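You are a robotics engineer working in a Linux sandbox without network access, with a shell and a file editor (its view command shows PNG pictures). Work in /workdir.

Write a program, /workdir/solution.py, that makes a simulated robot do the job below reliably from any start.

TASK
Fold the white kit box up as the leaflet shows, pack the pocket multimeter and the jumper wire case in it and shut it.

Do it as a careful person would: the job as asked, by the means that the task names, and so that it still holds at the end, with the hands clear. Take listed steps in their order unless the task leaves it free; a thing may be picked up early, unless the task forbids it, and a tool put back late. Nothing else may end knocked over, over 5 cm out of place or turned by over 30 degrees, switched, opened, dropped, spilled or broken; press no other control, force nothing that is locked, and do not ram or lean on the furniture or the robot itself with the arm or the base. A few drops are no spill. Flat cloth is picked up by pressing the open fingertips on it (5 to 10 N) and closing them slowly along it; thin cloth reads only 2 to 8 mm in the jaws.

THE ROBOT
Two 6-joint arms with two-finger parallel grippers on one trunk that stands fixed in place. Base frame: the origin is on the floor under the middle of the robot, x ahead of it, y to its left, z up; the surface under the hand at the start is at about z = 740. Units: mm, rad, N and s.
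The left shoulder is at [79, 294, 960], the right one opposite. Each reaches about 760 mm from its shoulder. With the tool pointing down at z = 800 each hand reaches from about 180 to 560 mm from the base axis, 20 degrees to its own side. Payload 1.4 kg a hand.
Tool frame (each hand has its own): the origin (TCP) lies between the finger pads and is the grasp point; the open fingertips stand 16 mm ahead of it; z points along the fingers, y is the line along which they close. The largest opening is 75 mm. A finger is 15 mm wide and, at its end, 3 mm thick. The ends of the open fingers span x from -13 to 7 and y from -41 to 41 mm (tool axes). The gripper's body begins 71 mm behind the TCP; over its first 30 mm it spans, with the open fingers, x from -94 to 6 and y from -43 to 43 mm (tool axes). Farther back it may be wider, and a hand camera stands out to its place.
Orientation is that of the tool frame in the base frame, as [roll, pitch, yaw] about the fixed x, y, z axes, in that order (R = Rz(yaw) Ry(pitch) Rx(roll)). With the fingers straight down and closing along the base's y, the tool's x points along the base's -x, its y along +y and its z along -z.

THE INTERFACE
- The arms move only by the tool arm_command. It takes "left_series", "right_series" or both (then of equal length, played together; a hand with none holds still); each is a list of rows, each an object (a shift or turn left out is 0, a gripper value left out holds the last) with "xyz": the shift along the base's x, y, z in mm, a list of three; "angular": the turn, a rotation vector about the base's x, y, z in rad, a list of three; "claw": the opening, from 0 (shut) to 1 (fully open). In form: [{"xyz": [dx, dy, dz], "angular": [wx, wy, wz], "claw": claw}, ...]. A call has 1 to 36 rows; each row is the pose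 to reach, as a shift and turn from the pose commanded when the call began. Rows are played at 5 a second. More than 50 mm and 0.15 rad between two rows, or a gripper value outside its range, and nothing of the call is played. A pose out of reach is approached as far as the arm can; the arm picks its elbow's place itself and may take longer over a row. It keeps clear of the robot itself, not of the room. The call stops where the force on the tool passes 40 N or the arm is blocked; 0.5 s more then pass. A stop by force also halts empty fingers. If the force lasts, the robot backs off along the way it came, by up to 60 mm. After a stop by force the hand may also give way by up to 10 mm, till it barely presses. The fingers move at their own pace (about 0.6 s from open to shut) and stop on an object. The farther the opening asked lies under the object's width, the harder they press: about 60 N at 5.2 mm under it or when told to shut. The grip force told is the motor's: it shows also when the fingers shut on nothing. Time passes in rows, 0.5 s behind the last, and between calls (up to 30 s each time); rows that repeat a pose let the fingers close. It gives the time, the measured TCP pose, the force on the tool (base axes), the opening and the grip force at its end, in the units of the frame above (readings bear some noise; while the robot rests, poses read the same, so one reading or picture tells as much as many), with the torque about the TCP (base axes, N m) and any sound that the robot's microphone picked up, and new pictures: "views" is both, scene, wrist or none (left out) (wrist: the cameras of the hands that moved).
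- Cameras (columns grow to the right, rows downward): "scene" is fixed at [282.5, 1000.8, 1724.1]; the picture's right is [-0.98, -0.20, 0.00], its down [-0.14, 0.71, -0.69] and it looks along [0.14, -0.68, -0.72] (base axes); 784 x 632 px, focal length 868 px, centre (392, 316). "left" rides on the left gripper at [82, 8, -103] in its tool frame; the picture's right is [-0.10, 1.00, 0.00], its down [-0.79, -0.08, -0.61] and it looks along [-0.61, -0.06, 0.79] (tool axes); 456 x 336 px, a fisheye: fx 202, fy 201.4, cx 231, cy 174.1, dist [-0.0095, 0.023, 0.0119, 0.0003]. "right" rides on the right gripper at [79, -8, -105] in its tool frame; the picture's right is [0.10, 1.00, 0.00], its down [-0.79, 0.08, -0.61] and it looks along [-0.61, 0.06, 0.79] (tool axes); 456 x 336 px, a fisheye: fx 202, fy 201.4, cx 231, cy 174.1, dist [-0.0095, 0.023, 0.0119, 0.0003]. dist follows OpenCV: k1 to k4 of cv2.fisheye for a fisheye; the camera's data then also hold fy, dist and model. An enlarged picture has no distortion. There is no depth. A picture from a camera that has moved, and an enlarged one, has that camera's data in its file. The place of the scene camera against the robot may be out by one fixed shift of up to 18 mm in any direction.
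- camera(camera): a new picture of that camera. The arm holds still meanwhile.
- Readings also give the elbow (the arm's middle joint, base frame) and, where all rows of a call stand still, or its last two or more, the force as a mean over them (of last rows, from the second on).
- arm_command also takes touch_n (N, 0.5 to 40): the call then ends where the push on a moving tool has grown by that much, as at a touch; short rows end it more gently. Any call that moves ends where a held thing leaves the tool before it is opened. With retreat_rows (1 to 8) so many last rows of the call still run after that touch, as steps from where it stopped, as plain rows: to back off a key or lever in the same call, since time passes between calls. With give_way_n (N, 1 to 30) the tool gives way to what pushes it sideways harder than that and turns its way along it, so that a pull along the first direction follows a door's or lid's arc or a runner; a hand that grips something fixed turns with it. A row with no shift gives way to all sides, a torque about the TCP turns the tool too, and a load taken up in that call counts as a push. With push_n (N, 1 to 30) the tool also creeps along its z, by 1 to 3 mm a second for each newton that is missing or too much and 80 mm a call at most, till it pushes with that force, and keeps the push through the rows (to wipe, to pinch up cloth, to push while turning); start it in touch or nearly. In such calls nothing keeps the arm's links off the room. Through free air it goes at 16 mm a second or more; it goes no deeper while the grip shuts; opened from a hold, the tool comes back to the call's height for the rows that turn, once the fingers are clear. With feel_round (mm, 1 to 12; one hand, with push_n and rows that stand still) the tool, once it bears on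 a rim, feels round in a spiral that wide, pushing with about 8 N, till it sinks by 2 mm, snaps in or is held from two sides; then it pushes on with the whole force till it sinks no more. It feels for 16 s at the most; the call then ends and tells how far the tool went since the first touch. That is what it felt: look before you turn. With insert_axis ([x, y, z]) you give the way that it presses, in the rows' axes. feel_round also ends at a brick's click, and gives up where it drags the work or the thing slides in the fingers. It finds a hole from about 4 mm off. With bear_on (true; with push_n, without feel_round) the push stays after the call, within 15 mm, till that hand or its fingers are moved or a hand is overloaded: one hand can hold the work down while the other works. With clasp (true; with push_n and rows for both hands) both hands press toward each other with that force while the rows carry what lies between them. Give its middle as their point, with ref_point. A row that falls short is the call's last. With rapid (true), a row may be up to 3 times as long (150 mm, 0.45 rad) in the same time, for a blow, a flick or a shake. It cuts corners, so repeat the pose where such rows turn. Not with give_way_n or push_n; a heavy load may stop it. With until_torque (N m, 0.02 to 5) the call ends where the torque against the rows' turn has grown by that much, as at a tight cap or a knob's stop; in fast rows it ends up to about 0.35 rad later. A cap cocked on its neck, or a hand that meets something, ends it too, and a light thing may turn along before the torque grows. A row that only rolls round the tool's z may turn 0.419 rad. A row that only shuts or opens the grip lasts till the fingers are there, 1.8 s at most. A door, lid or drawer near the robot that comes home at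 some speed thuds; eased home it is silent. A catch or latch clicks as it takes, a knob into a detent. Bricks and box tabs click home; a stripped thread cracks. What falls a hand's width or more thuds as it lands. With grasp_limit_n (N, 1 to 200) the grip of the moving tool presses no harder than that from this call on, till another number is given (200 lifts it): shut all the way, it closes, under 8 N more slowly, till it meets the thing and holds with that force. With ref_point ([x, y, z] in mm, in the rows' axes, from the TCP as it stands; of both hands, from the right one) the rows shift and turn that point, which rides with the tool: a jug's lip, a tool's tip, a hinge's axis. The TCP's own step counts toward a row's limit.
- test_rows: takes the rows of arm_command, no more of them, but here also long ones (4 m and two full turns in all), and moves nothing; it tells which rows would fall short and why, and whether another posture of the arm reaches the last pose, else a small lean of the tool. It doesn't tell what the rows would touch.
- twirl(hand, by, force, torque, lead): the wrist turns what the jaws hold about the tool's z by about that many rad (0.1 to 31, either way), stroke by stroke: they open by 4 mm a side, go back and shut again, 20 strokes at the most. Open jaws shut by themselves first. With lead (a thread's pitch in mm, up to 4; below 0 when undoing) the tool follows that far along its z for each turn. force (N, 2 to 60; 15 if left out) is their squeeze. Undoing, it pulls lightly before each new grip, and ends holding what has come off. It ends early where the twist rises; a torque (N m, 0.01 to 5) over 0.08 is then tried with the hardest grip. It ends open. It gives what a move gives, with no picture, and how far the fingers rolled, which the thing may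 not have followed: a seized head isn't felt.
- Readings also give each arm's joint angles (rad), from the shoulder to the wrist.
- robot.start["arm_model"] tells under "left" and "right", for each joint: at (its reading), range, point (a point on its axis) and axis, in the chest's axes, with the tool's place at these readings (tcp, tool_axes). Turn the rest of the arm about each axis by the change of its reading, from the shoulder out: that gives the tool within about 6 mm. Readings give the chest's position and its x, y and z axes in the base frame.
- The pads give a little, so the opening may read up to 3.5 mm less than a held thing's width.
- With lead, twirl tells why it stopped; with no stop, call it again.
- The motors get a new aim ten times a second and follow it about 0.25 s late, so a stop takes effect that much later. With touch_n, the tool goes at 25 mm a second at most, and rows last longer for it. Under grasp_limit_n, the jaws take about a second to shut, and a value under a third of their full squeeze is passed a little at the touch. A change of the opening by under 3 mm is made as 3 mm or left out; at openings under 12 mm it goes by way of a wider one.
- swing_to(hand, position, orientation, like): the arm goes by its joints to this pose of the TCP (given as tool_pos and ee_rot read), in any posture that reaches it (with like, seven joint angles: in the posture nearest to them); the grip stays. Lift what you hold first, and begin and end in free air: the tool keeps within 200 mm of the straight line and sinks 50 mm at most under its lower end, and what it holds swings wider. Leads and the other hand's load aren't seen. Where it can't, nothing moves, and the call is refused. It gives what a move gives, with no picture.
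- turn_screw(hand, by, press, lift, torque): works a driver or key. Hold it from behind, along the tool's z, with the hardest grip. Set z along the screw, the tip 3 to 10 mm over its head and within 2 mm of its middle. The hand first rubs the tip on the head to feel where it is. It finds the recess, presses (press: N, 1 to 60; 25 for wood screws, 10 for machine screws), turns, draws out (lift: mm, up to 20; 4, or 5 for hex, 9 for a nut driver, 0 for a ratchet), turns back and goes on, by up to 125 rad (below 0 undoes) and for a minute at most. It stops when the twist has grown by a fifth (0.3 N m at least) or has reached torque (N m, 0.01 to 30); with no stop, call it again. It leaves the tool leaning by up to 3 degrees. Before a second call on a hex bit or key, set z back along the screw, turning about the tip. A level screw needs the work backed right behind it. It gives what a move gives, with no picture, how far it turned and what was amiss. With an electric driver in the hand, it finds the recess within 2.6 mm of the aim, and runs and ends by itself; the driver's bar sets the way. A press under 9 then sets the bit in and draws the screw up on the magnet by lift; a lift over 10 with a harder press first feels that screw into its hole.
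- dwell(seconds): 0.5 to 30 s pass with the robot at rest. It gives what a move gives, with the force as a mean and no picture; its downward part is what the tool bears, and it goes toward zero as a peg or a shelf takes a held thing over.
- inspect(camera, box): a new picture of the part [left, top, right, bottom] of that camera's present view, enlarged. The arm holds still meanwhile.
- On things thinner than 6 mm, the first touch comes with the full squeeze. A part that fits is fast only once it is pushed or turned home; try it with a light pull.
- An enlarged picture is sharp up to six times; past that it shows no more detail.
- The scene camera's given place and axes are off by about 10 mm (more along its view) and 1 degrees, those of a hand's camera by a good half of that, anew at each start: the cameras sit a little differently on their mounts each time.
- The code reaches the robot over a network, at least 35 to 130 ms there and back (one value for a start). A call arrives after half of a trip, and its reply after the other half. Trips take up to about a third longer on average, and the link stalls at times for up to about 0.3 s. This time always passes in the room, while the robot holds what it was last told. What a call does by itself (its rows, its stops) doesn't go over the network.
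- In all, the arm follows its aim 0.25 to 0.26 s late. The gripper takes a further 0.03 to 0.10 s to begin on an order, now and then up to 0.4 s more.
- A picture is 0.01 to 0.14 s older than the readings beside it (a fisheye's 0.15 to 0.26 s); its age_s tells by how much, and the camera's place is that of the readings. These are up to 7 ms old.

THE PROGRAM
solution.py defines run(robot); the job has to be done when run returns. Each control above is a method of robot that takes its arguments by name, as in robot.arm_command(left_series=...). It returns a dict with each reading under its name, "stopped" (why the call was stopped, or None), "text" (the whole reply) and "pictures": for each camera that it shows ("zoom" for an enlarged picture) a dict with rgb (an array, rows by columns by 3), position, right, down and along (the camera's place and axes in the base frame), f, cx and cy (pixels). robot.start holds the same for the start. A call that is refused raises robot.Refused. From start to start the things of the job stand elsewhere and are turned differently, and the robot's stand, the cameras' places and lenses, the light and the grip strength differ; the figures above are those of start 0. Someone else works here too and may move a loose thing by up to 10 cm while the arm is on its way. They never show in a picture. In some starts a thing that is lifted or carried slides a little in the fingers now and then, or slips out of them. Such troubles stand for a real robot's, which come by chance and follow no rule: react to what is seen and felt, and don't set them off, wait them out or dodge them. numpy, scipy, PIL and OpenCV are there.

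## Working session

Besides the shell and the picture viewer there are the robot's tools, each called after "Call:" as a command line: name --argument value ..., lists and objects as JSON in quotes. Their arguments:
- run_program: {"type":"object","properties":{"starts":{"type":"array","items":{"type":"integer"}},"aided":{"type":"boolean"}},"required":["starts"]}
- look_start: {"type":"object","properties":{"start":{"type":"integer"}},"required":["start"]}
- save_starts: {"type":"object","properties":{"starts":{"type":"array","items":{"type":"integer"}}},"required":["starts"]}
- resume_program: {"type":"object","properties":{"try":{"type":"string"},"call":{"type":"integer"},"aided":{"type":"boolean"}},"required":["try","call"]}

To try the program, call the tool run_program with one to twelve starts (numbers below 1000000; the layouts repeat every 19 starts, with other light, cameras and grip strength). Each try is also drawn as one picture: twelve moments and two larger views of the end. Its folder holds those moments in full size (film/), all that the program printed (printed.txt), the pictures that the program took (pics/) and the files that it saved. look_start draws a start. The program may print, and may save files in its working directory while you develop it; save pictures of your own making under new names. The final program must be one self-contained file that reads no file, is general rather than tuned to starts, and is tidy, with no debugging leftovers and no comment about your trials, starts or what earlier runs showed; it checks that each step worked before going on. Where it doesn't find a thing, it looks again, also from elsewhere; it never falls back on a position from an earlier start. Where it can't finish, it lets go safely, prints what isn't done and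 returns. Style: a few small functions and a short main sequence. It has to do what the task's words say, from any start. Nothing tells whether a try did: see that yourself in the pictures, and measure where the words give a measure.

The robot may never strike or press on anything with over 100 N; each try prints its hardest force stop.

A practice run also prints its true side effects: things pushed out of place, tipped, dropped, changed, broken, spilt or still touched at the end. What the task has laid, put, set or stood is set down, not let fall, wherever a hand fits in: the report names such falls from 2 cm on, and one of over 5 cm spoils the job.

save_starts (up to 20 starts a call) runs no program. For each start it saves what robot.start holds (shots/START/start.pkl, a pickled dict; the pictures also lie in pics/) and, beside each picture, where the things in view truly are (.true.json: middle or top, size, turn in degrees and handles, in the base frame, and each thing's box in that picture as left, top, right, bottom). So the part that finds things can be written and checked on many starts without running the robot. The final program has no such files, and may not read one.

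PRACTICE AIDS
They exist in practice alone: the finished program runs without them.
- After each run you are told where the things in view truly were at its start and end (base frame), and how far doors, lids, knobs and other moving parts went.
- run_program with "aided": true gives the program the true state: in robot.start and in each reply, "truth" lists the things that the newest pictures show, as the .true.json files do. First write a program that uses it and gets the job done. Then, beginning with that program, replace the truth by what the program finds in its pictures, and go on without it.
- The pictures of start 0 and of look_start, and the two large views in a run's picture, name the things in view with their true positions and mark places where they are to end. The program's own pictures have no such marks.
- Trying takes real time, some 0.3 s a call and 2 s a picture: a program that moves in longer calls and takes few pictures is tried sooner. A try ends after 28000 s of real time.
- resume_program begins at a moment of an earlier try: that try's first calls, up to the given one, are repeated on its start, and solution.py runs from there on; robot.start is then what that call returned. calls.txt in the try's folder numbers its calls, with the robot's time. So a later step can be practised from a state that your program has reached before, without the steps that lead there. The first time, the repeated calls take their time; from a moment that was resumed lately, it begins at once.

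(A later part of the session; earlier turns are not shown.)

Call:
run_program --starts '[112,113,114,115,116,117,118,119,120,121,122,123]'

```text
start 112: the program ran to its end; ended at 1428 s after 647 calls; force stops 1, the hardest at 40 N; side effects: none; picture: runs/106_start112/film.png
truly, at the start (base frame, mm): white kit box middle [331.0, 142.0, 741.0], turned 9.0 degrees; pocket multimeter middle [457.0, -237.0, 751.0], turned 149.0 degrees; white kit box inside top [331.0, 144.0, 743.0], turned 9.0 degrees; jumper wire case middle [509.0, -82.0, 749.0], turned -50.0 degrees; white kit box left side middle [213.0, 123.0, 741.0], turned to 0.0 degrees (shut 90.0, open 0.0); white kit box front wall middle [348.0, 38.0, 741.0], turned to -0.0 degrees (shut 90.0, open 0.0); white kit box back wall middle [315.0, 246.0, 741.0], turned to -0.0 degrees (shut 90.0, open 0.0); white kit box wall top middle [352.0, 12.0, 741.0], turned to -0.0 degrees (shut 90.0, open 0.0); white kit box left front ear middle [230.0, 17.0, 741.0], turned to -0.0 degrees (shut 90.0, open 0.0); white kit box right side middle [450.0, 161.0, 741.0], turned to 0.0 degrees (shut 90.0, open 0.0); white kit box left back ear middle [196.0, 227.0, 741.0], turned to 0.0 degrees (shut 90.0, open 0.0); white kit box inner wall middle [357.0, -14.0, 741.0], turned to 0.0 degrees (shut 90.0, open 0.0); white kit box right front ear middle [467.0, 55.0, 741.0], turned to -0.0 degrees (shut 90.0, open 0.0); white kit box right back ear middle [433.0, 265.0, 741.0], turned to 0.0 degrees (shut 90.0, open 0.0); white kit box lid middle [299.0, 345.0, 741.0], turned to 0.0 degrees (shut 90.0, open 0.0); white kit box left lid wing middle [190.0, 331.0, 741.0], turned to 0.0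 degrees (shut 90.0, open 0.0)
truly, at the end (base frame, mm): white kit box back wall middle [383.0, 130.0, 765.0], turned to 87.4 degrees (shut 90.0, open 0.0)
truly, parts that move: white kit box left side turns from 90 (shut) to 0 (open) degrees: 0 at the start, 0 to 148.7 on the way, 89.6 at the end; white kit box front wall turns from 90 (shut) to 0 (open) degrees: -0 at the start, -0.3 to 90.7 on the way, 89.5 at the end; white kit box back wall turns from 90 (shut) to 0 (open) degrees: -0 at the start, -0.7 to 90.5 on the way, 87.4 at the end; white kit box wall top turns from 90 (shut) to 0 (open) degrees: -0 at the start, -1.3 to 80.3 on the way, 79 at the end; white kit box left front ear turns from 90 (shut) to 0 (open) degrees: -0 at the start, -29 to 148.8 on the way, 89.6 at the end; white kit box right side turns from 90 (shut) to 0 (open) degrees: 0 at the start, 0 to 148.8 on the way, 89.6 at the end; white kit box left back ear turns from 90 (shut) to 0 (open) degrees: 0 at the start, -29.6 to 149.4 on the way, 89.4 at the end; white kit box inner wall turns from 90 (shut) to 0 (open) degrees: 0 at the start, 0 to 131.9 on the way, 100 at the end
The box is folded up, packed and shut.

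start 113: the program ran to its end; ended at 1394 s after 646 calls; force stops 0; side effects: none; picture: runs/106_start113/film.png
truly, at the start (base frame, mm): white kit box middle [392.0, 61.0, 741.0], turned 28.0 degrees; pocket multimeter middle [352.0, -264.0, 751.0], turned -126.0 degrees; white kit box inside top [391.0, 62.0, 743.0], turned 28.0 degrees; jumper wire case middle [526.0, -334.0, 749.0], turned 82.0 degrees; white kit box lid flap middle [250.0, 326.0, 741.0], turned to 0.0 degrees (shut 90.0, open 0.0); white kit box right lid wing middle [391.0, 296.0, 741.0], turned to 0.0 degrees (shut 90.0, open 0.0); white kit box lid middle [295.0, 242.0, 741.0], turned to -0.0 degrees (shut 90.0, open 0.0); white kit box left lid wing middle [197.0, 193.0, 741.0], turned to 0.0 degrees (shut 90.0, open 0.0); white kit box right back ear middle [448.0, 209.0, 741.0], turned to 0.0 degrees (shut 90.0, open 0.0); white kit box back wall middle [342.0, 154.0, 741.0], turned to -0.0 degrees (shut 90.0, open 0.0); white kit box left back ear middle [237.0, 97.0, 741.0], turned to 0.0 degrees (shut 90.0, open 0.0); white kit box right side middle [498.0, 117.0, 741.0], turned to 0.0 degrees (shut 90.0, open 0.0); white kit box left side middle [285.0, 4.0, 741.0], turned to 0.0 degrees (shut 90.0, open 0.0)
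truly, at the end (base frame, mm): white kit box inside top [382.0, 44.0, 743.0], turned -4.0 degrees; white kit box back wall middle [389.0, 125.0, 765.0], turned to 87.5 degrees (shut 90.0, open 0.0)
truly, parts that move: white kit box lid flap turns from 90 (shut) to 0 (open) degrees: 0 at the start, 0 to 128.2 on the way, 85.1 at the end; white kit box right lid wing turns from 90 (shut) to 0 (open) degrees: 0 at the start, 0 to 172 on the way, 102.4 at the end; white kit box lid turns from 90 (shut) to 0 (open) degrees: -0 at the start, -6.7 to 94.9 on the way, 94.7 at the end; white kit box left lid wing turns from 90 (shut) to 0 (open) degrees: 0 at the start, 0 to 172 on the way, 102.3 at the end; white kit box right back ear turns from 90 (shut) to 0 (open) degrees: 0 at the start, -73.3 to 149.4 on the way, 89.4 at the end; white kit box back wall turns from 90 (shut) to 0 (open) degrees: -0 at the start, -0.5 to 90.5 on the way, 87.5 at the end; white kit box left back ear turns from 90 (shut) to 0 (open) degrees: 0 at the start, -39.4 to 149.1 on the way, 89.4 at the end; white kit box right side turns from 90 (shut) to 0 (open) degrees: 0 at the start, 0 to 159.3 on the way, 90.5 at the end
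The box is folded up, packed and shut.

start 114: the program ran to its end; ended at 1510 s after 678 calls; force stops 0; side effects: none; picture: runs/106_start114/film.png
truly, at the start (base frame, mm): white kit box middle [355.0, 145.0, 741.0], turned 22.0 degrees; pocket multimeter middle [308.0, -149.0, 751.0], turned 38.0 degrees; white kit box inside top [354.0, 147.0, 743.0], turned 22.0 degrees; jumper wire case middle [461.0, -93.0, 749.0], turned -78.0 degrees; white kit box back wall middle [315.0, 243.0, 741.0], turned to -0.0 degrees (shut 90.0, open 0.0); white kit box right back ear middle [426.0, 288.0, 741.0], turned to 0.0 degrees (shut 90.0, open 0.0); white kit box right side middle [466.0, 191.0, 741.0], turned to 0.0 degrees (shut 90.0, open 0.0); white kit box left back ear middle [204.0, 197.0, 741.0], turned to 0.0 degrees (shut 90.0, open 0.0); white kit box left side middle [243.0, 100.0, 741.0], turned to 0.0 degrees (shut 90.0, open 0.0); white kit box lid middle [277.0, 335.0, 741.0], turned to -0.0 degrees (shut 90.0, open 0.0); white kit box front wall middle [395.0, 48.0, 741.0], turned to -0.0 degrees (shut 90.0, open 0.0); white kit box right lid wing middle [377.0, 380.0, 741.0], turned to 0.0 degrees (shut 90.0, open 0.0); white kit box left lid wing middle [174.0, 296.0, 741.0], turned to 0.0 degrees (shut 90.0, open 0.0); white kit box wall top middle [405.0, 23.0, 741.0], turned to -0.0 degrees (shut 90.0, open 0.0); white kit box right front ear middle [506.0, 92.0, 741.0], turned to -0.0 degrees (shut 90.0, open 0.0); white kit box left front ear middle [284.0, 0.0, 741.0], turned to -0.0 degrees (shut 90.0, open 0.0)
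truly, at the end (base frame, mm): 
truly, parts that move: white kit box back wall turns from 90 (shut) to 0 (open) degrees: -0 at the start, -0.5 to 90.5 on the way, 87.5 at the end; white kit box right back ear turns from 90 (shut) to 0 (open) degrees: 0 at the start, -30.2 to 149 on the way, 89.4 at the end; white kit box right side turns from 90 (shut) to 0 (open) degrees: 0 at the start, 0 to 148.8 on the way, 89.6 at the end; white kit box left back ear turns from 90 (shut) to 0 (open) degrees: 0 at the start, -3.8 to 149 on the way, 89.4 at the end; white kit box left side turns from 90 (shut) to 0 (open) degrees: 0 at the start, 0 to 136.9 on the way, 89.6 at the end; white kit box lid turns from 90 (shut) to 0 (open) degrees: -0 at the start, -6.6 to 94.3 on the way, 94.3 at the end; white kit box front wall turns from 90 (shut) to 0 (open) degrees: -0 at the start, -0.3 to 90.8 on the way, 89.5 at the end; white kit box right lid wing turns from 90 (shut) to 0 (open) degrees: 0 at the start, 0 to 172 on the way, 102.3 at the end
Trying again, as the jumper wire case slipped out.
Trying again, as the jumper wire case slipped out.
The box is folded up, packed and shut.

start 115: the program ran to its end; ended at 1515 s after 693 calls; force stops 0; side effects: none; picture: runs/106_start115/film.png
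truly, at the start (base frame, mm): white kit box middle [266.0, 37.0, 741.0], turned -2.0 degrees; pocket multimeter middle [323.0, -246.0, 751.0], turned -104.0 degrees; white kit box inside top [266.0, 39.0, 743.0], turned -2.0 degrees; jumper wire case middle [484.0, -216.0, 749.0], turned -145.0 degrees; white kit box inner wall middle [260.0, -121.0, 741.0], turned to 0.0 degrees (shut 90.0, open 0.0); white kit box wall top middle [261.0, -95.0, 741.0], turned to -0.0 degrees (shut 90.0, open 0.0); white kit box back wall middle [270.0, 143.0, 741.0], turned to -0.0 degrees (shut 90.0, open 0.0); white kit box right side middle [386.0, 33.0, 741.0], turned to 0.0 degrees (shut 90.0, open 0.0); white kit box front wall middle [262.0, -68.0, 741.0], turned to -0.0 degrees (shut 90.0, open 0.0); white kit box left side middle [146.0, 42.0, 741.0], turned to 0.0 degrees (shut 90.0, open 0.0); white kit box right front ear middle [381.0, -75.0, 741.0], turned to -0.0 degrees (shut 90.0, open 0.0); white kit box right back ear middle [390.0, 137.0, 741.0], turned to 0.0 degrees (shut 90.0, open 0.0); white kit box left back ear middle [150.0, 147.0, 741.0], turned to 0.0 degrees (shut 90.0, open 0.0); white kit box lid middle [274.0, 242.0, 741.0], turned to 0.0 degrees (shut 90.0, open 0.0); white kit box left front ear middle [142.0, -65.0, 741.0], turned to -0.0 degrees (shut 90.0, open 0.0); white kit box right lid wing middle [384.0, 241.0, 741.0], turned to 0.0 degrees (shut 90.0, open 0.0)
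truly, at the end (base frame, mm): white kit box middle [374.0, 42.0, 741.0], turned -3.0 degrees; white kit box back wall middle [379.0, 125.0, 765.0], turned to 86.9 degrees (shut 90.0, open 0.0)
truly, parts that move: white kit box inner wall turns from 90 (shut) to 0 (open) degrees: 0 at the start, 0 to 129.1 on the way, 99.4 at the end; white kit box wall top turns from 90 (shut) to 0 (open) degrees: -0 at the start, -0.3 to 80.8 on the way, 79.6 at the end; white kit box back wall turns from 90 (shut) to 0 (open) degrees: -0 at the start, -0.8 to 90.6 on the way, 86.9 at the end; white kit box right side turns from 90 (shut) to 0 (open) degrees: 0 at the start, 0 to 148.3 on the way, 90.4 at the end; white kit box front wall turns from 90 (shut) to 0 (open) degrees: -0 at the start, -1.2 to 90.6 on the way, 89.5 at the end; white kit box left side turns from 90 (shut) to 0 (open) degrees: 0 at the start, 0 to 148.3 on the way, 89.5 at the end; white kit box right front ear turns from 90 (shut) to 0 (open) degrees: -0 at the start, -27.9 to 148.8 on the way, 89.6 at the end; white kit box right back ear turns from 90 (shut) to 0 (open) degrees: 0 at the start, -28.3 to 149.2 on the way, 89.4 at the end
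The box is folded up, packed and shut.

start 116: the program ran to its end; ended at 1527 s after 691 calls; force stops 0; side effects: none; picture: runs/106_start116/film.png
truly, at the start (base frame, mm): white kit box middle [298.0, 143.0, 741.0], turned 2.0 degrees; pocket multimeter middle [252.0, -182.0, 751.0], turned -140.0 degrees; white kit box inside top [298.0, 145.0, 743.0], turned 2.0 degrees; jumper wire case middle [410.0, -170.0, 749.0], turned -52.0 degrees; white kit box front wall middle [302.0, 38.0, 741.0], turned to -0.0 degrees (shut 90.0, open 0.0); white kit box wall top middle [303.0, 11.0, 741.0], turned to -0.0 degrees (shut 90.0, open 0.0); white kit box right side middle [418.0, 148.0, 741.0], turned to 0.0 degrees (shut 90.0, open 0.0); white kit box back wall middle [294.0, 248.0, 741.0], turned to -0.0 degrees (shut 90.0, open 0.0); white kit box left side middle [178.0, 138.0, 741.0], turned to 0.0 degrees (shut 90.0, open 0.0); white kit box inner wall middle [304.0, -15.0, 741.0], turned to 0.0 degrees (shut 90.0, open 0.0); white kit box right front ear middle [422.0, 41.0, 741.0], turned to -0.0 degrees (shut 90.0, open 0.0); white kit box left front ear middle [182.0, 31.0, 741.0], turned to -0.0 degrees (shut 90.0, open 0.0); white kit box right back ear middle [414.0, 253.0, 741.0], turned to 0.0 degrees (shut 90.0, open 0.0); white kit box left back ear middle [174.0, 243.0, 741.0], turned to 0.0 degrees (shut 90.0, open 0.0); white kit box lid middle [290.0, 348.0, 741.0], turned to 0.0 degrees (shut 90.0, open 0.0); white kit box right lid wing middle [400.0, 356.0, 741.0], turned to 0.0 degrees (shut 90.0, open 0.0)
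truly, at the end (base frame, mm): 
truly, parts that move: white kit box front wall turns from 90 (shut) to 0 (open) degrees: -0 at the start, -1.1 to 90.6 on the way, 89.5 at the end; white kit box wall top turns from 90 (shut) to 0 (open) degrees: -0 at the start, -1.7 to 80.9 on the way, 79.6 at the end; white kit box right side turns from 90 (shut) to 0 (open) degrees: 0 at the start, 0 to 148 on the way, 89.6 at the end; white kit box back wall turns from 90 (shut) to 0 (open) degrees: -0 at the start, -0.8 to 90.5 on the way, 87.5 at the end; white kit box left side turns from 90 (shut) to 0 (open) degrees: 0 at the start, 0 to 150.8 on the way, 89.6 at the end; white kit box inner wall turns from 90 (shut) to 0 (open) degrees: 0 at the start, 0 to 128.8 on the way, 99.4 at the end; white kit box right front ear turns from 90 (shut) to 0 (open) degrees: -0 at the start, -27.5 to 149.1 on the way, 89.6 at the end; white kit box left front ear turns from 90 (shut) to 0 (open) degrees: -0 at the start, -36.9 to 149.1 on the way, 89.6 at the end
Trying again, as the card does not lie flat in the jaws.
The box is folded up, packed and shut.

start 117: the program ran to its end; ended at 1538 s after 695 calls; force stops 0; side effects: none; picture: runs/106_start117/film.png
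truly, at the start (base frame, mm): white kit box middle [498.0, 268.0, 741.0], turned -15.0 degrees; pocket multimeter middle [415.0, -128.0, 751.0], turned -148.0 degrees; white kit box inside top [499.0, 270.0, 743.0], turned -15.0 degrees; jumper wire case middle [549.0, -12.0, 749.0], turned 157.0 degrees; white kit box left side middle [382.0, 299.0, 741.0], turned to 0.0 degrees (shut 90.0, open 0.0); white kit box left front ear middle [355.0, 195.0, 741.0], turned to -0.0 degrees (shut 90.0, open 0.0); white kit box front wall middle [471.0, 166.0, 741.0], turned to -0.0 degrees (shut 90.0, open 0.0); white kit box left back ear middle [409.0, 400.0, 741.0], turned to 0.0 degrees (shut 90.0, open 0.0); white kit box wall top middle [465.0, 140.0, 741.0], turned to -0.0 degrees (shut 90.0, open 0.0); white kit box inner wall middle [458.0, 115.0, 741.0], turned to 0.0 degrees (shut 90.0, open 0.0); white kit box back wall middle [525.0, 370.0, 741.0], turned to -0.0 degrees (shut 90.0, open 0.0); white kit box right side middle [614.0, 238.0, 741.0], turned to 0.0 degrees (shut 90.0, open 0.0); white kit box left lid wing middle [445.0, 498.0, 741.0], turned to 0.0 degrees (shut 90.0, open 0.0); white kit box right front ear middle [587.0, 134.0, 741.0], turned to -0.0 degrees (shut 90.0, open 0.0); white kit box lid middle [550.0, 467.0, 741.0], turned to 0.0 degrees (shut 90.0, open 0.0); white kit box right back ear middle [641.0, 339.0, 741.0], turned to 0.0 degrees (shut 90.0, open 0.0)
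truly, at the end (base frame, mm): 
truly, parts that move: white kit box left side turns from 90 (shut) to 0 (open) degrees: 0 at the start, 0 to 148.9 on the way, 89.6 at the end; white kit box left front ear turns from 90 (shut) to 0 (open) degrees: -0 at the start, -30 to 150.3 on the way, 89.6 at the end; white kit box front wall turns from 90 (shut) to 0 (open) degrees: -0 at the start, -2.5 to 90.6 on the way, 89.5 at the end; white kit box left back ear turns from 90 (shut) to 0 (open) degrees: 0 at the start, -30.6 to 149.7 on the way, 89.4 at the end; white kit box wall top turns from 90 (shut) to 0 (open) degrees: -0 at the start, -1.5 to 80.6 on the way, 78.5 at the end; white kit box inner wall turns from 90 (shut) to 0 (open) degrees: 0 at the start, 0 to 137.9 on the way, 100.4 at the end; white kit box back wall turns from 90 (shut) to 0 (open) degrees: -0 at the start, -0.9 to 90.5 on the way, 87.4 at the end; white kit box right side turns from 90 (shut) to 0 (open) degrees: 0 at the start, 0 to 160 on the way, 91.6 at the end
Trying again, as the jumper wire case has to be taken another way.
The box is folded up, packed and shut.

start 118: the program ran to its end; ended at 1427 s after 633 calls; force stops 0; side effects: none; picture: runs/106_start118/film.png
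truly, at the start (base frame, mm): white kit box middle [493.0, 102.0, 741.0], turned 22.0 degrees; pocket multimeter middle [454.0, -315.0, 751.0], turned 154.0 degrees; white kit box inside top [492.0, 103.0, 743.0], turned 22.0 degrees; jumper wire case middle [720.0, -138.0, 749.0], turned 144.0 degrees; white kit box lid flap middle [381.0, 381.0, 741.0], turned to 0.0 degrees (shut 90.0, open 0.0); white kit box left lid wing middle [313.0, 255.0, 741.0], turned to 0.0 degrees (shut 90.0, open 0.0); white kit box lid middle [417.0, 292.0, 741.0], turned to 0.0 degrees (shut 90.0, open 0.0); white kit box right lid wing middle [518.0, 336.0, 741.0], turned to 0.0 degrees (shut 90.0, open 0.0); white kit box left back ear middle [342.0, 155.0, 741.0], turned to 0.0 degrees (shut 90.0, open 0.0); white kit box back wall middle [454.0, 200.0, 741.0], turned to -0.0 degrees (shut 90.0, open 0.0); white kit box right back ear middle [565.0, 243.0, 741.0], turned to 0.0 degrees (shut 90.0, open 0.0)
truly, at the end (base frame, mm): white kit box inside top [379.0, 43.0, 743.0], turned -3.0 degrees; white kit box back wall middle [384.0, 124.0, 765.0], turned to 87.5 degrees (shut 90.0, open 0.0)
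truly, parts that move: white kit box lid flap turns from 90 (shut) to 0 (open) degrees: 0 at the start, 0 to 128.3 on the way, 85.3 at the end; white kit box left lid wing turns from 90 (shut) to 0 (open) degrees: 0 at the start, 0 to 172 on the way, 102.4 at the end; white kit box lid turns from 90 (shut) to 0 (open) degrees: 0 at the start, -4.5 to 94.4 on the way, 94.4 at the end; white kit box right lid wing turns from 90 (shut) to 0 (open) degrees: 0 at the start, 0 to 172 on the way, 102.6 at the end; white kit box left back ear turns from 90 (shut) to 0 (open) degrees: 0 at the start, -31.8 to 149.8 on the way, 89.4 at the end; white kit box back wall turns from 90 (shut) to 0 (open) degrees: -0 at the start, -0.9 to 90.5 on the way, 87.5 at the end; white kit box right back ear turns from 90 (shut) to 0 (open) degrees: 0 at the start, -75.8 to 149.3 on the way, 89.5 at the end; white kit box left side turns from 90 (shut) to 0 (open) degrees: 0 at the start, 0 to 149.3 on the way, 89.6 at the end
The box is folded up, packed and shut.

start 119: the program ran to its end; ended at 1443 s after 669 calls; force stops 0; side effects: none; picture: runs/106_start119/film.png
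truly, at the start (base frame, mm): white kit box middle [305.0, 24.0, 741.0], turned 3.0 degrees; pocket multimeter middle [419.0, -316.0, 751.0], turned -54.0 degrees; white kit box inside top [305.0, 26.0, 743.0], turned 3.0 degrees; jumper wire case middle [489.0, -167.0, 749.0], turned -86.0 degrees; white kit box left side middle [185.0, 19.0, 741.0], turned to 0.0 degrees (shut 90.0, open 0.0); white kit box back wall middle [300.0, 129.0, 741.0], turned to -0.0 degrees (shut 90.0, open 0.0); white kit box left back ear middle [181.0, 123.0, 741.0], turned to 0.0 degrees (shut 90.0, open 0.0); white kit box front wall middle [310.0, -81.0, 741.0], turned to -0.0 degrees (shut 90.0, open 0.0); white kit box left front ear middle [190.0, -89.0, 741.0], turned to -0.0 degrees (shut 90.0, open 0.0); white kit box wall top middle [311.0, -108.0, 741.0], turned to -0.0 degrees (shut 90.0, open 0.0); white kit box right side middle [425.0, 30.0, 741.0], turned to 0.0 degrees (shut 90.0, open 0.0); white kit box right back ear middle [420.0, 134.0, 741.0], turned to 0.0 degrees (shut 90.0, open 0.0); white kit box inner wall middle [312.0, -134.0, 741.0], turned to 0.0 degrees (shut 90.0, open 0.0); white kit box lid middle [296.0, 229.0, 741.0], turned to 0.0 degrees (shut 90.0, open 0.0); white kit box right front ear middle [430.0, -78.0, 741.0], turned to -0.0 degrees (shut 90.0, open 0.0); white kit box left lid wing middle [186.0, 227.0, 741.0], turned to 0.0 degrees (shut 90.0, open 0.0)
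truly, at the end (base frame, mm): white kit box inside top [376.0, 39.0, 743.0], turned -6.0 degrees
truly, parts that move: white kit box left side turns from 90 (shut) to 0 (open) degrees: 0 at the start, 0 to 148.7 on the way, 89.6 at the end; white kit box back wall turns from 90 (shut) to 0 (open) degrees: -0 at the start, -0.8 to 90.5 on the way, 87.5 at the end; white kit box left back ear turns from 90 (shut) to 0 (open) degrees: 0 at the start, -29.6 to 149.7 on the way, 89.4 at the end; white kit box front wall turns from 90 (shut) to 0 (open) degrees: -0 at the start, -0.5 to 90.6 on the way, 89.4 at the end; white kit box left front ear turns from 90 (shut) to 0 (open) degrees: -0 at the start, -29 to 149.1 on the way, 89.6 at the end; white kit box wall top turns from 90 (shut) to 0 (open) degrees: -0 at the start, -1.7 to 83.8 on the way, 82.5 at the end; white kit box right side turns from 90 (shut) to 0 (open) degrees: 0 at the start, 0 to 148.6 on the way, 90.3 at the end; white kit box right back ear turns from 90 (shut) to 0 (open) degrees: 0 at the start, -29.3 to 148.7 on the way, 89.4 at the end
The box is folded up, packed and shut.

start 120: the program ran to its end; ended at 1503 s after 665 calls; force stops 0; side effects: none; picture: runs/106_start120/film.png
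truly, at the start (base frame, mm): white kit box middle [284.0, 235.0, 741.0], turned 7.0 degrees; pocket multimeter middle [552.0, -140.0, 751.0], turned 7.0 degrees; white kit box inside top [284.0, 236.0, 743.0], turned 7.0 degrees; jumper wire case middle [320.0, -125.0, 749.0], turned -85.0 degrees; white kit box right side middle [403.0, 249.0, 741.0], turned to 0.0 degrees (shut 90.0, open 0.0); white kit box right back ear middle [390.0, 353.0, 741.0], turned to 0.0 degrees (shut 90.0, open 0.0); white kit box back wall middle [271.0, 339.0, 741.0], turned to -0.0 degrees (shut 90.0, open 0.0); white kit box right front ear middle [416.0, 142.0, 741.0], turned to -0.0 degrees (shut 90.0, open 0.0); white kit box front wall middle [297.0, 130.0, 741.0], turned to -0.0 degrees (shut 90.0, open 0.0); white kit box wall top middle [300.0, 103.0, 741.0], turned to -0.0 degrees (shut 90.0, open 0.0); white kit box inner wall middle [303.0, 77.0, 741.0], turned to 0.0 degrees (shut 90.0, open 0.0); white kit box left side middle [165.0, 220.0, 741.0], turned to 0.0 degrees (shut 90.0, open 0.0); white kit box right lid wing middle [368.0, 455.0, 741.0], turned to 0.0 degrees (shut 90.0, open 0.0); white kit box lid middle [259.0, 438.0, 741.0], turned to 0.0 degrees (shut 90.0, open 0.0); white kit box left back ear middle [152.0, 324.0, 741.0], turned to 0.0 degrees (shut 90.0, open 0.0); white kit box left front ear middle [178.0, 114.0, 741.0], turned to -0.0 degrees (shut 90.0, open 0.0)
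truly, at the end (base frame, mm): white kit box middle [385.0, 46.0, 741.0], turned -3.0 degrees; white kit box back wall middle [389.0, 129.0, 765.0], turned to 87.4 degrees (shut 90.0, open 0.0)
truly, parts that move: white kit box right side turns from 90 (shut) to 0 (open) degrees: 0 at the start, 0 to 149 on the way, 89.7 at the end; white kit box right back ear turns from 90 (shut) to 0 (open) degrees: 0 at the start, -30.7 to 149.6 on the way, 89.4 at the end; white kit box back wall turns from 90 (shut) to 0 (open) degrees: -0 at the start, -0.6 to 90.5 on the way, 87.4 at the end; white kit box right front ear turns from 90 (shut) to 0 (open) degrees: -0 at the start, -30.2 to 148.7 on the way, 89.6 at the end; white kit box front wall turns from 90 (shut) to 0 (open) degrees: -0 at the start, -0.3 to 90.6 on the way, 89.5 at the end; white kit box wall top turns from 90 (shut) to 0 (open) degrees: -0 at the start, -0.8 to 80.3 on the way, 78.8 at the end; white kit box inner wall turns from 90 (shut) to 0 (open) degrees: 0 at the start, 0 to 132.4 on the way, 100.2 at the end; white kit box left side turns from 90 (shut) to 0 (open) degrees: 0 at the start, 0 to 145.5 on the way, 89.8 at the end
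The box is folded up, packed and shut.

start 121: the program ran to its end; ended at 1489 s after 677 calls; force stops 1, the hardest at 40 N; side effects: none; picture: runs/106_start121/film.png
truly, at the start (base frame, mm): white kit box middle [277.0, 149.0, 741.0], turned 8.0 degrees; pocket multimeter middle [248.0, -201.0, 751.0], turned -151.0 degrees; white kit box inside top [276.0, 151.0, 743.0], turned 8.0 degrees; jumper wire case middle [556.0, -142.0, 749.0], turned 11.0 degrees; white kit box front wall middle [292.0, 45.0, 741.0], turned to -0.0 degrees (shut 90.0, open 0.0); white kit box right side middle [396.0, 167.0, 741.0], turned to 0.0 degrees (shut 90.0, open 0.0); white kit box wall top middle [296.0, 19.0, 741.0], turned to -0.0 degrees (shut 90.0, open 0.0); white kit box back wall middle [262.0, 254.0, 741.0], turned to -0.0 degrees (shut 90.0, open 0.0); white kit box right front ear middle [411.0, 60.0, 741.0], turned to -0.0 degrees (shut 90.0, open 0.0); white kit box left side middle [158.0, 132.0, 741.0], turned to 0.0 degrees (shut 90.0, open 0.0); white kit box inner wall middle [299.0, -7.0, 741.0], turned to 0.0 degrees (shut 90.0, open 0.0); white kit box right back ear middle [380.0, 270.0, 741.0], turned to 0.0 degrees (shut 90.0, open 0.0); white kit box left front ear middle [173.0, 26.0, 741.0], turned to -0.0 degrees (shut 90.0, open 0.0); white kit box left back ear middle [143.0, 236.0, 741.0], turned to 0.0 degrees (shut 90.0, open 0.0); white kit box lid middle [247.0, 353.0, 741.0], turned to 0.0 degrees (shut 90.0, open 0.0); white kit box right lid wing middle [356.0, 371.0, 741.0], turned to 0.0 degrees (shut 90.0, open 0.0)
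truly, at the end (base frame, mm): white kit box back wall middle [385.0, 128.0, 765.0], turned to 87.5 degrees (shut 90.0, open 0.0)
truly, parts that move: white kit box front wall turns from 90 (shut) to 0 (open) degrees: -0 at the start, -0.3 to 90.7 on the way, 89.4 at the end; white kit box right side turns from 90 (shut) to 0 (open) degrees: 0 at the start, 0 to 152.7 on the way, 90.1 at the end; white kit box wall top turns from 90 (shut) to 0 (open) degrees: -0 at the start, -1.6 to 86.4 on the way, 83.5 at the end; white kit box back wall turns from 90 (shut) to 0 (open) degrees: -0 at the start, -0.6 to 90.5 on the way, 87.5 at the end; white kit box right front ear turns from 90 (shut) to 0 (open) degrees: -0 at the start, -43.6 to 148.4 on the way, 89.6 at the end; white kit box left side turns from 90 (shut) to 0 (open) degrees: 0 at the start, 0 to 159.8 on the way, 91 at the end; white kit box inner wall turns from 90 (shut) to 0 (open) degrees: 0 at the start, 0 to 136.7 on the way, 95.6 at the end; white kit box right back ear turns from 90 (shut) to 0 (open) degrees: 0 at the start, -44 to 149.6 on the way, 89.4 at the end
Trying again, as the jaws missed the pocket multimeter.
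The box is folded up, packed and shut.

start 122: the program ran to its end; ended at 1315 s after 620 calls; force stops 1, the hardest at 40 N; side effects: none; picture: runs/106_start122/film.png
truly, at the start (base frame, mm): white kit box middle [370.0, 169.0, 741.0], turned -31.0 degrees; pocket multimeter middle [262.0, -174.0, 751.0], turned -84.0 degrees; white kit box inside top [370.0, 170.0, 743.0], turned -31.0 degrees; jumper wire case middle [541.0, -139.0, 749.0], turned 62.0 degrees; white kit box front wall middle [315.0, 79.0, 741.0], turned to -0.0 degrees (shut 90.0, open 0.0); white kit box wall top middle [301.0, 56.0, 741.0], turned to -0.0 degrees (shut 90.0, open 0.0); white kit box left front ear middle [211.0, 139.0, 741.0], turned to -0.0 degrees (shut 90.0, open 0.0); white kit box left side middle [267.0, 231.0, 741.0], turned to 0.0 degrees (shut 90.0, open 0.0); white kit box inner wall middle [288.0, 33.0, 741.0], turned to 0.0 degrees (shut 90.0, open 0.0); white kit box back wall middle [424.0, 259.0, 741.0], turned to -0.0 degrees (shut 90.0, open 0.0); white kit box right front ear middle [417.0, 15.0, 741.0], turned to -0.0 degrees (shut 90.0, open 0.0); white kit box right side middle [472.0, 107.0, 741.0], turned to 0.0 degrees (shut 90.0, open 0.0); white kit box left back ear middle [321.0, 320.0, 741.0], turned to 0.0 degrees (shut 90.0, open 0.0); white kit box right back ear middle [526.0, 196.0, 741.0], turned to 0.0 degrees (shut 90.0, open 0.0); white kit box lid middle [476.0, 345.0, 741.0], turned to 0.0 degrees (shut 90.0, open 0.0); white kit box left lid wing middle [383.0, 404.0, 741.0], turned to 0.0 degrees (shut 90.0, open 0.0)
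truly, at the end (base frame, mm): white kit box middle [377.0, 60.0, 741.0], turned -5.0 degrees; pocket multimeter middle [195.0, -247.0, 751.0], turned 1.0 degrees; white kit box inside top [377.0, 62.0, 743.0], turned -5.0 degrees; jumper wire case middle [373.0, -259.0, 749.0], turned 0.0 degrees; white kit box lid flap middle [403.0, 343.0, 777.0], turned to 75.0 degrees (shut 90.0, open 0.0); white kit box left lid wing middle [309.0, 274.0, 770.0], turned to 102.9 degrees (shut 90.0, open 0.0); white kit box lid middle [396.0, 264.0, 752.0], turned to -0.5 degrees (shut 90.0, open 0.0); white kit box right lid wing middle [484.0, 257.0, 770.0], turned to 102.8 degrees (shut 90.0, open 0.0); white kit box left back ear middle [315.0, 146.0, 765.0], turned to 87.2 degrees (shut 90.0, open 0.0); white kit box back wall middle [387.0, 165.0, 744.0], turned to 5.1 degrees (shut 90.0, open 0.0)
truly, parts that move: white kit box front wall turns from 90 (shut) to 0 (open) degrees: -0 at the start, -0.3 to 90.7 on the way, 89.5 at the end; white kit box wall top turns from 90 (shut) to 0 (open) degrees: -0 at the start, -0.4 to 80.6 on the way, 79.6 at the end; white kit box left front ear turns from 90 (shut) to 0 (open) degrees: -0 at the start, -44.2 to 148.8 on the way, 89.6 at the end; white kit box left side turns from 90 (shut) to 0 (open) degrees: 0 at the start, 0 to 152.9 on the way, 90.3 at the end; white kit box inner wall turns from 90 (shut) to 0 (open) degrees: 0 at the start, 0 to 137.9 on the way, 99.4 at the end; white kit box back wall turns from 90 (shut) to 0 (open) degrees: -0 at the start, -0.5 to 87.8 on the way, 5.1 at the end; white kit box right front ear turns from 90 (shut) to 0 (open) degrees: -0 at the start, -53.8 to 149.5 on the way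, 89.6 at the end; white kit box right side turns from 90 (shut) to 0 (open) degrees: 0 at the start, 0 to 155.8 on the way, 90.9 at the end
Trying again, as the jaws missed the pocket multimeter.
Trying again, as the pocket multimeter has to be taken another way.
Trying again, as no room to carry the pocket multimeter.
Trying again, as no room to carry the pocket multimeter.
Trying again, as no room to carry the pocket multimeter.
Trying again, as no room to carry the pocket multimeter.
Stopped, as the pocket multimeter is not in its place. Not done: packing it, shutting it

start 123: the program ran to its end; ended at 1566 s after 729 calls; force stops 0; side effects: none; picture: runs/106_start123/film.png
truly, at the start (base frame, mm): white kit box middle [429.0, -24.0, 741.0], turned -28.0 degrees; pocket multimeter middle [461.0, -344.0, 751.0], turned -59.0 degrees; white kit box inside top [430.0, -22.0, 743.0], turned -28.0 degrees; jumper wire case middle [648.0, -174.0, 749.0], turned 82.0 degrees; white kit box left side middle [323.0, 33.0, 741.0], turned to 0.0 degrees (shut 90.0, open 0.0); white kit box left back ear middle [372.0, 125.0, 741.0], turned to 0.0 degrees (shut 90.0, open 0.0); white kit box back wall middle [478.0, 69.0, 741.0], turned to -0.0 degrees (shut 90.0, open 0.0); white kit box left front ear middle [272.0, -62.0, 741.0], turned to -0.0 degrees (shut 90.0, open 0.0); white kit box left lid wing middle [429.0, 212.0, 741.0], turned to 0.0 degrees (shut 90.0, open 0.0); white kit box front wall middle [379.0, -117.0, 741.0], turned to -0.0 degrees (shut 90.0, open 0.0); white kit box lid middle [525.0, 157.0, 741.0], turned to 0.0 degrees (shut 90.0, open 0.0); white kit box wall top middle [367.0, -141.0, 741.0], turned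 to -0.0 degrees (shut 90.0, open 0.0); white kit box inner wall middle [354.0, -164.0, 741.0], turned to 0.0 degrees (shut 90.0, open 0.0); white kit box right side middle [535.0, -80.0, 741.0], turned to 0.0 degrees (shut 90.0, open 0.0); white kit box right back ear middle [584.0, 12.0, 741.0], turned to 0.0 degrees (shut 90.0, open 0.0); white kit box lid flap middle [570.0, 242.0, 741.0], turned to 0.0 degrees (shut 90.0, open 0.0)
truly, at the end (base frame, mm): white kit box middle [378.0, 38.0, 741.0], turned -5.0 degrees
truly, parts that move: white kit box left side turns from 90 (shut) to 0 (open) degrees: 0 at the start, 0 to 158.9 on the way, 90.9 at the end; white kit box left back ear turns from 90 (shut) to 0 (open) degrees: 0 at the start, -72.2 to 148.7 on the way, 89.5 at the end; white kit box back wall turns from 90 (shut) to 0 (open) degrees: -0 at the start, -0.5 to 90.5 on the way, 87.5 at the end; white kit box left front ear turns from 90 (shut) to 0 (open) degrees: -0 at the start, -72.2 to 149 on the way, 89.6 at the end; white kit box left lid wing turns from 90 (shut) to 0 (open) degrees: 0 at the start, 0 to 172 on the way, 102.4 at the end; white kit box front wall turns from 90 (shut) to 0 (open) degrees: -0 at the start, -0.3 to 90.6 on the way, 89.4 at the end; white kit box lid turns from 90 (shut) to 0 (open) degrees: 0 at the start, -6.1 to 94.9 on the way, 93.8 at the end; white kit box wall top turns from 90 (shut) to 0 (open) degrees: -0 at the start, -0 to 83.6 on the way, 82 at the end
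Trying again, as the jaws missed the pocket multimeter.
The box is folded up, packed and shut.
```

```bash
cd /workdir; for s in 121 122 123; do echo "== $s"; cat runs/106_start$s/printed.txt | head; ls runs/106_start$s/pics | grep png | tail -24 | tr '\n' ' '; echo; done; tail -90 runs/106_start122/calls.txt | cut -c1-150
```

```text
== 121
Trying again, as the jaws missed the pocket multimeter.
The box is folded up, packed and shut.
515_left.png 518_left.png 558_left.png 575_left.png 578_left.png 619_left.png 637_left.png 642_right.png 651_right.png 654_right.png 657_right.png 663_right.png 666_right.png 676_right.png 679_right.png 682_right.png 688_right.png 691_right.png 699_right.png 702_right.png 705_right.png 712_left.png 733_left.png 736_left.png 
== 122
Trying again, as the jaws missed the pocket multimeter.
Trying again, as the pocket multimeter has to be taken another way.
Trying again, as no room to carry the pocket multimeter.
Trying again, as no room to carry the pocket multimeter.
Trying again, as no room to carry the pocket multimeter.
Trying again, as no room to carry the pocket multimeter.
Stopped, as the pocket multimeter is not in its place. Not done: packing it, shutting it
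391_right.png 405_right.png 412_left.png 425_left.png 439_left.png 452_left.png 455_left.png 495_left.png 516_left.png 519_left.png 562_left.png 578_left.png 581_left.png 623_left.png 639_left.png 645_right.png 653_right.png 656_right.png 659_right.png 664_right.png 667_right.png 670_right.png 674_right.png 677_right.png 
== 123
Trying again, as the jaws missed the pocket multimeter.
The box is folded up, packed and shut.
550_left.png 553_left.png 605_left.png 622_left.png 625_left.png 667_left.png 681_left.png 686_right.png 697_right.png 700_right.png 703_right.png 709_right.png 712_right.png 722_right.png 725_right.png 728_right.png 736_right.png 741_right.png 750_right.png 753_right.png 756_right.png 762_left.png 786_left.png 789_left.png 
531 1114.7 s arm_command
532 1116.0 s arm_command
533 1117.8 s arm_command
534 1119.9 s arm_command
535 1123.5 s arm_command
536 1126.3 s arm_command
537 1130.1 s arm_command
538 1131.8 s arm_command
539 1132.6 s arm_command
540 1134.5 s arm_command
541 1135.5 s arm_command
542 1136.4 s arm_command
543 1137.4 s arm_command
544 1138.7 s arm_command
545 1140.3 s arm_command
546 1142.4 s arm_command
547 1146.5 s arm_command
548 1148.8 s arm_command
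549 1155.2 s arm_command
550 1156.7 s arm_command
551 1157.5 s arm_command
552 1160.3 s arm_command
553 1161.3 s arm_command
554 1162.2 s arm_command
555 1163.2 s arm_command
556 1164.5 s arm_command
557 1166.0 s arm_command
558 1168.2 s arm_command
559 1171.8 s arm_command
560 1174.1 s arm_command
561 1180.5 s arm_command
562 1182.0 s arm_command
563 1182.7 s arm_command
564 1184.9 s arm_command
565 1187.6 s arm_command
566 1188.6 s dwell
567 1188.6 s camera
568 1190.5 s arm_command
569 1191.6 s arm_command
570 1192.5 s arm_command
571 1193.5 s arm_command
572 1195.2 s arm_command
573 1197.7 s arm_command
574 1201.4 s arm_command
575 1202.5 s arm_command
576 1205.7 s arm_command
577 1206.6 s arm_command
578 1211.4 s arm_command
579 1218.9 s dwell
580 1221.9 s arm_command
581 1227.6 s arm_command
582 1228.7 s dwell
583 1228.7 s camera
584 1236.1 s arm_command
585 1238.7 s arm_command
586 1242.3 s arm_command
587 1243.3 s dwell
588 1243.4 s camera
589 1249.4 s arm_command
590 1250.8 s arm_command
591 1254.5 s arm_command
592 1255.6 s arm_command
593 1257.4 s arm_command
594 1260.4 s arm_command
595 1261.4 s dwell
596 1261.5 s camera
597 1265.1 s arm_command
598 1266.1 s dwell
599 1266.2 s camera
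600 1278.3 s arm_command
601 1279.3 s dwell
602 1279.4 s camera
603 1284.8 s arm_command
604 1286.5 s arm_command
605 1292.3 s arm_command
606 1293.3 s dwell
607 1293.4 s camera
608 1296.0 s arm_command
609 1297.1 s dwell
610 1297.1 s camera
611 1299.8 s arm_command
612 1300.9 s dwell
613 1300.9 s camera
614 1303.7 s arm_command
615 1304.7 s dwell
616 1304.8 s camera
617 1307.6 s arm_command
618 1308.6 s dwell
619 1308.7 s camera
620 1315.0 s arm_command
```

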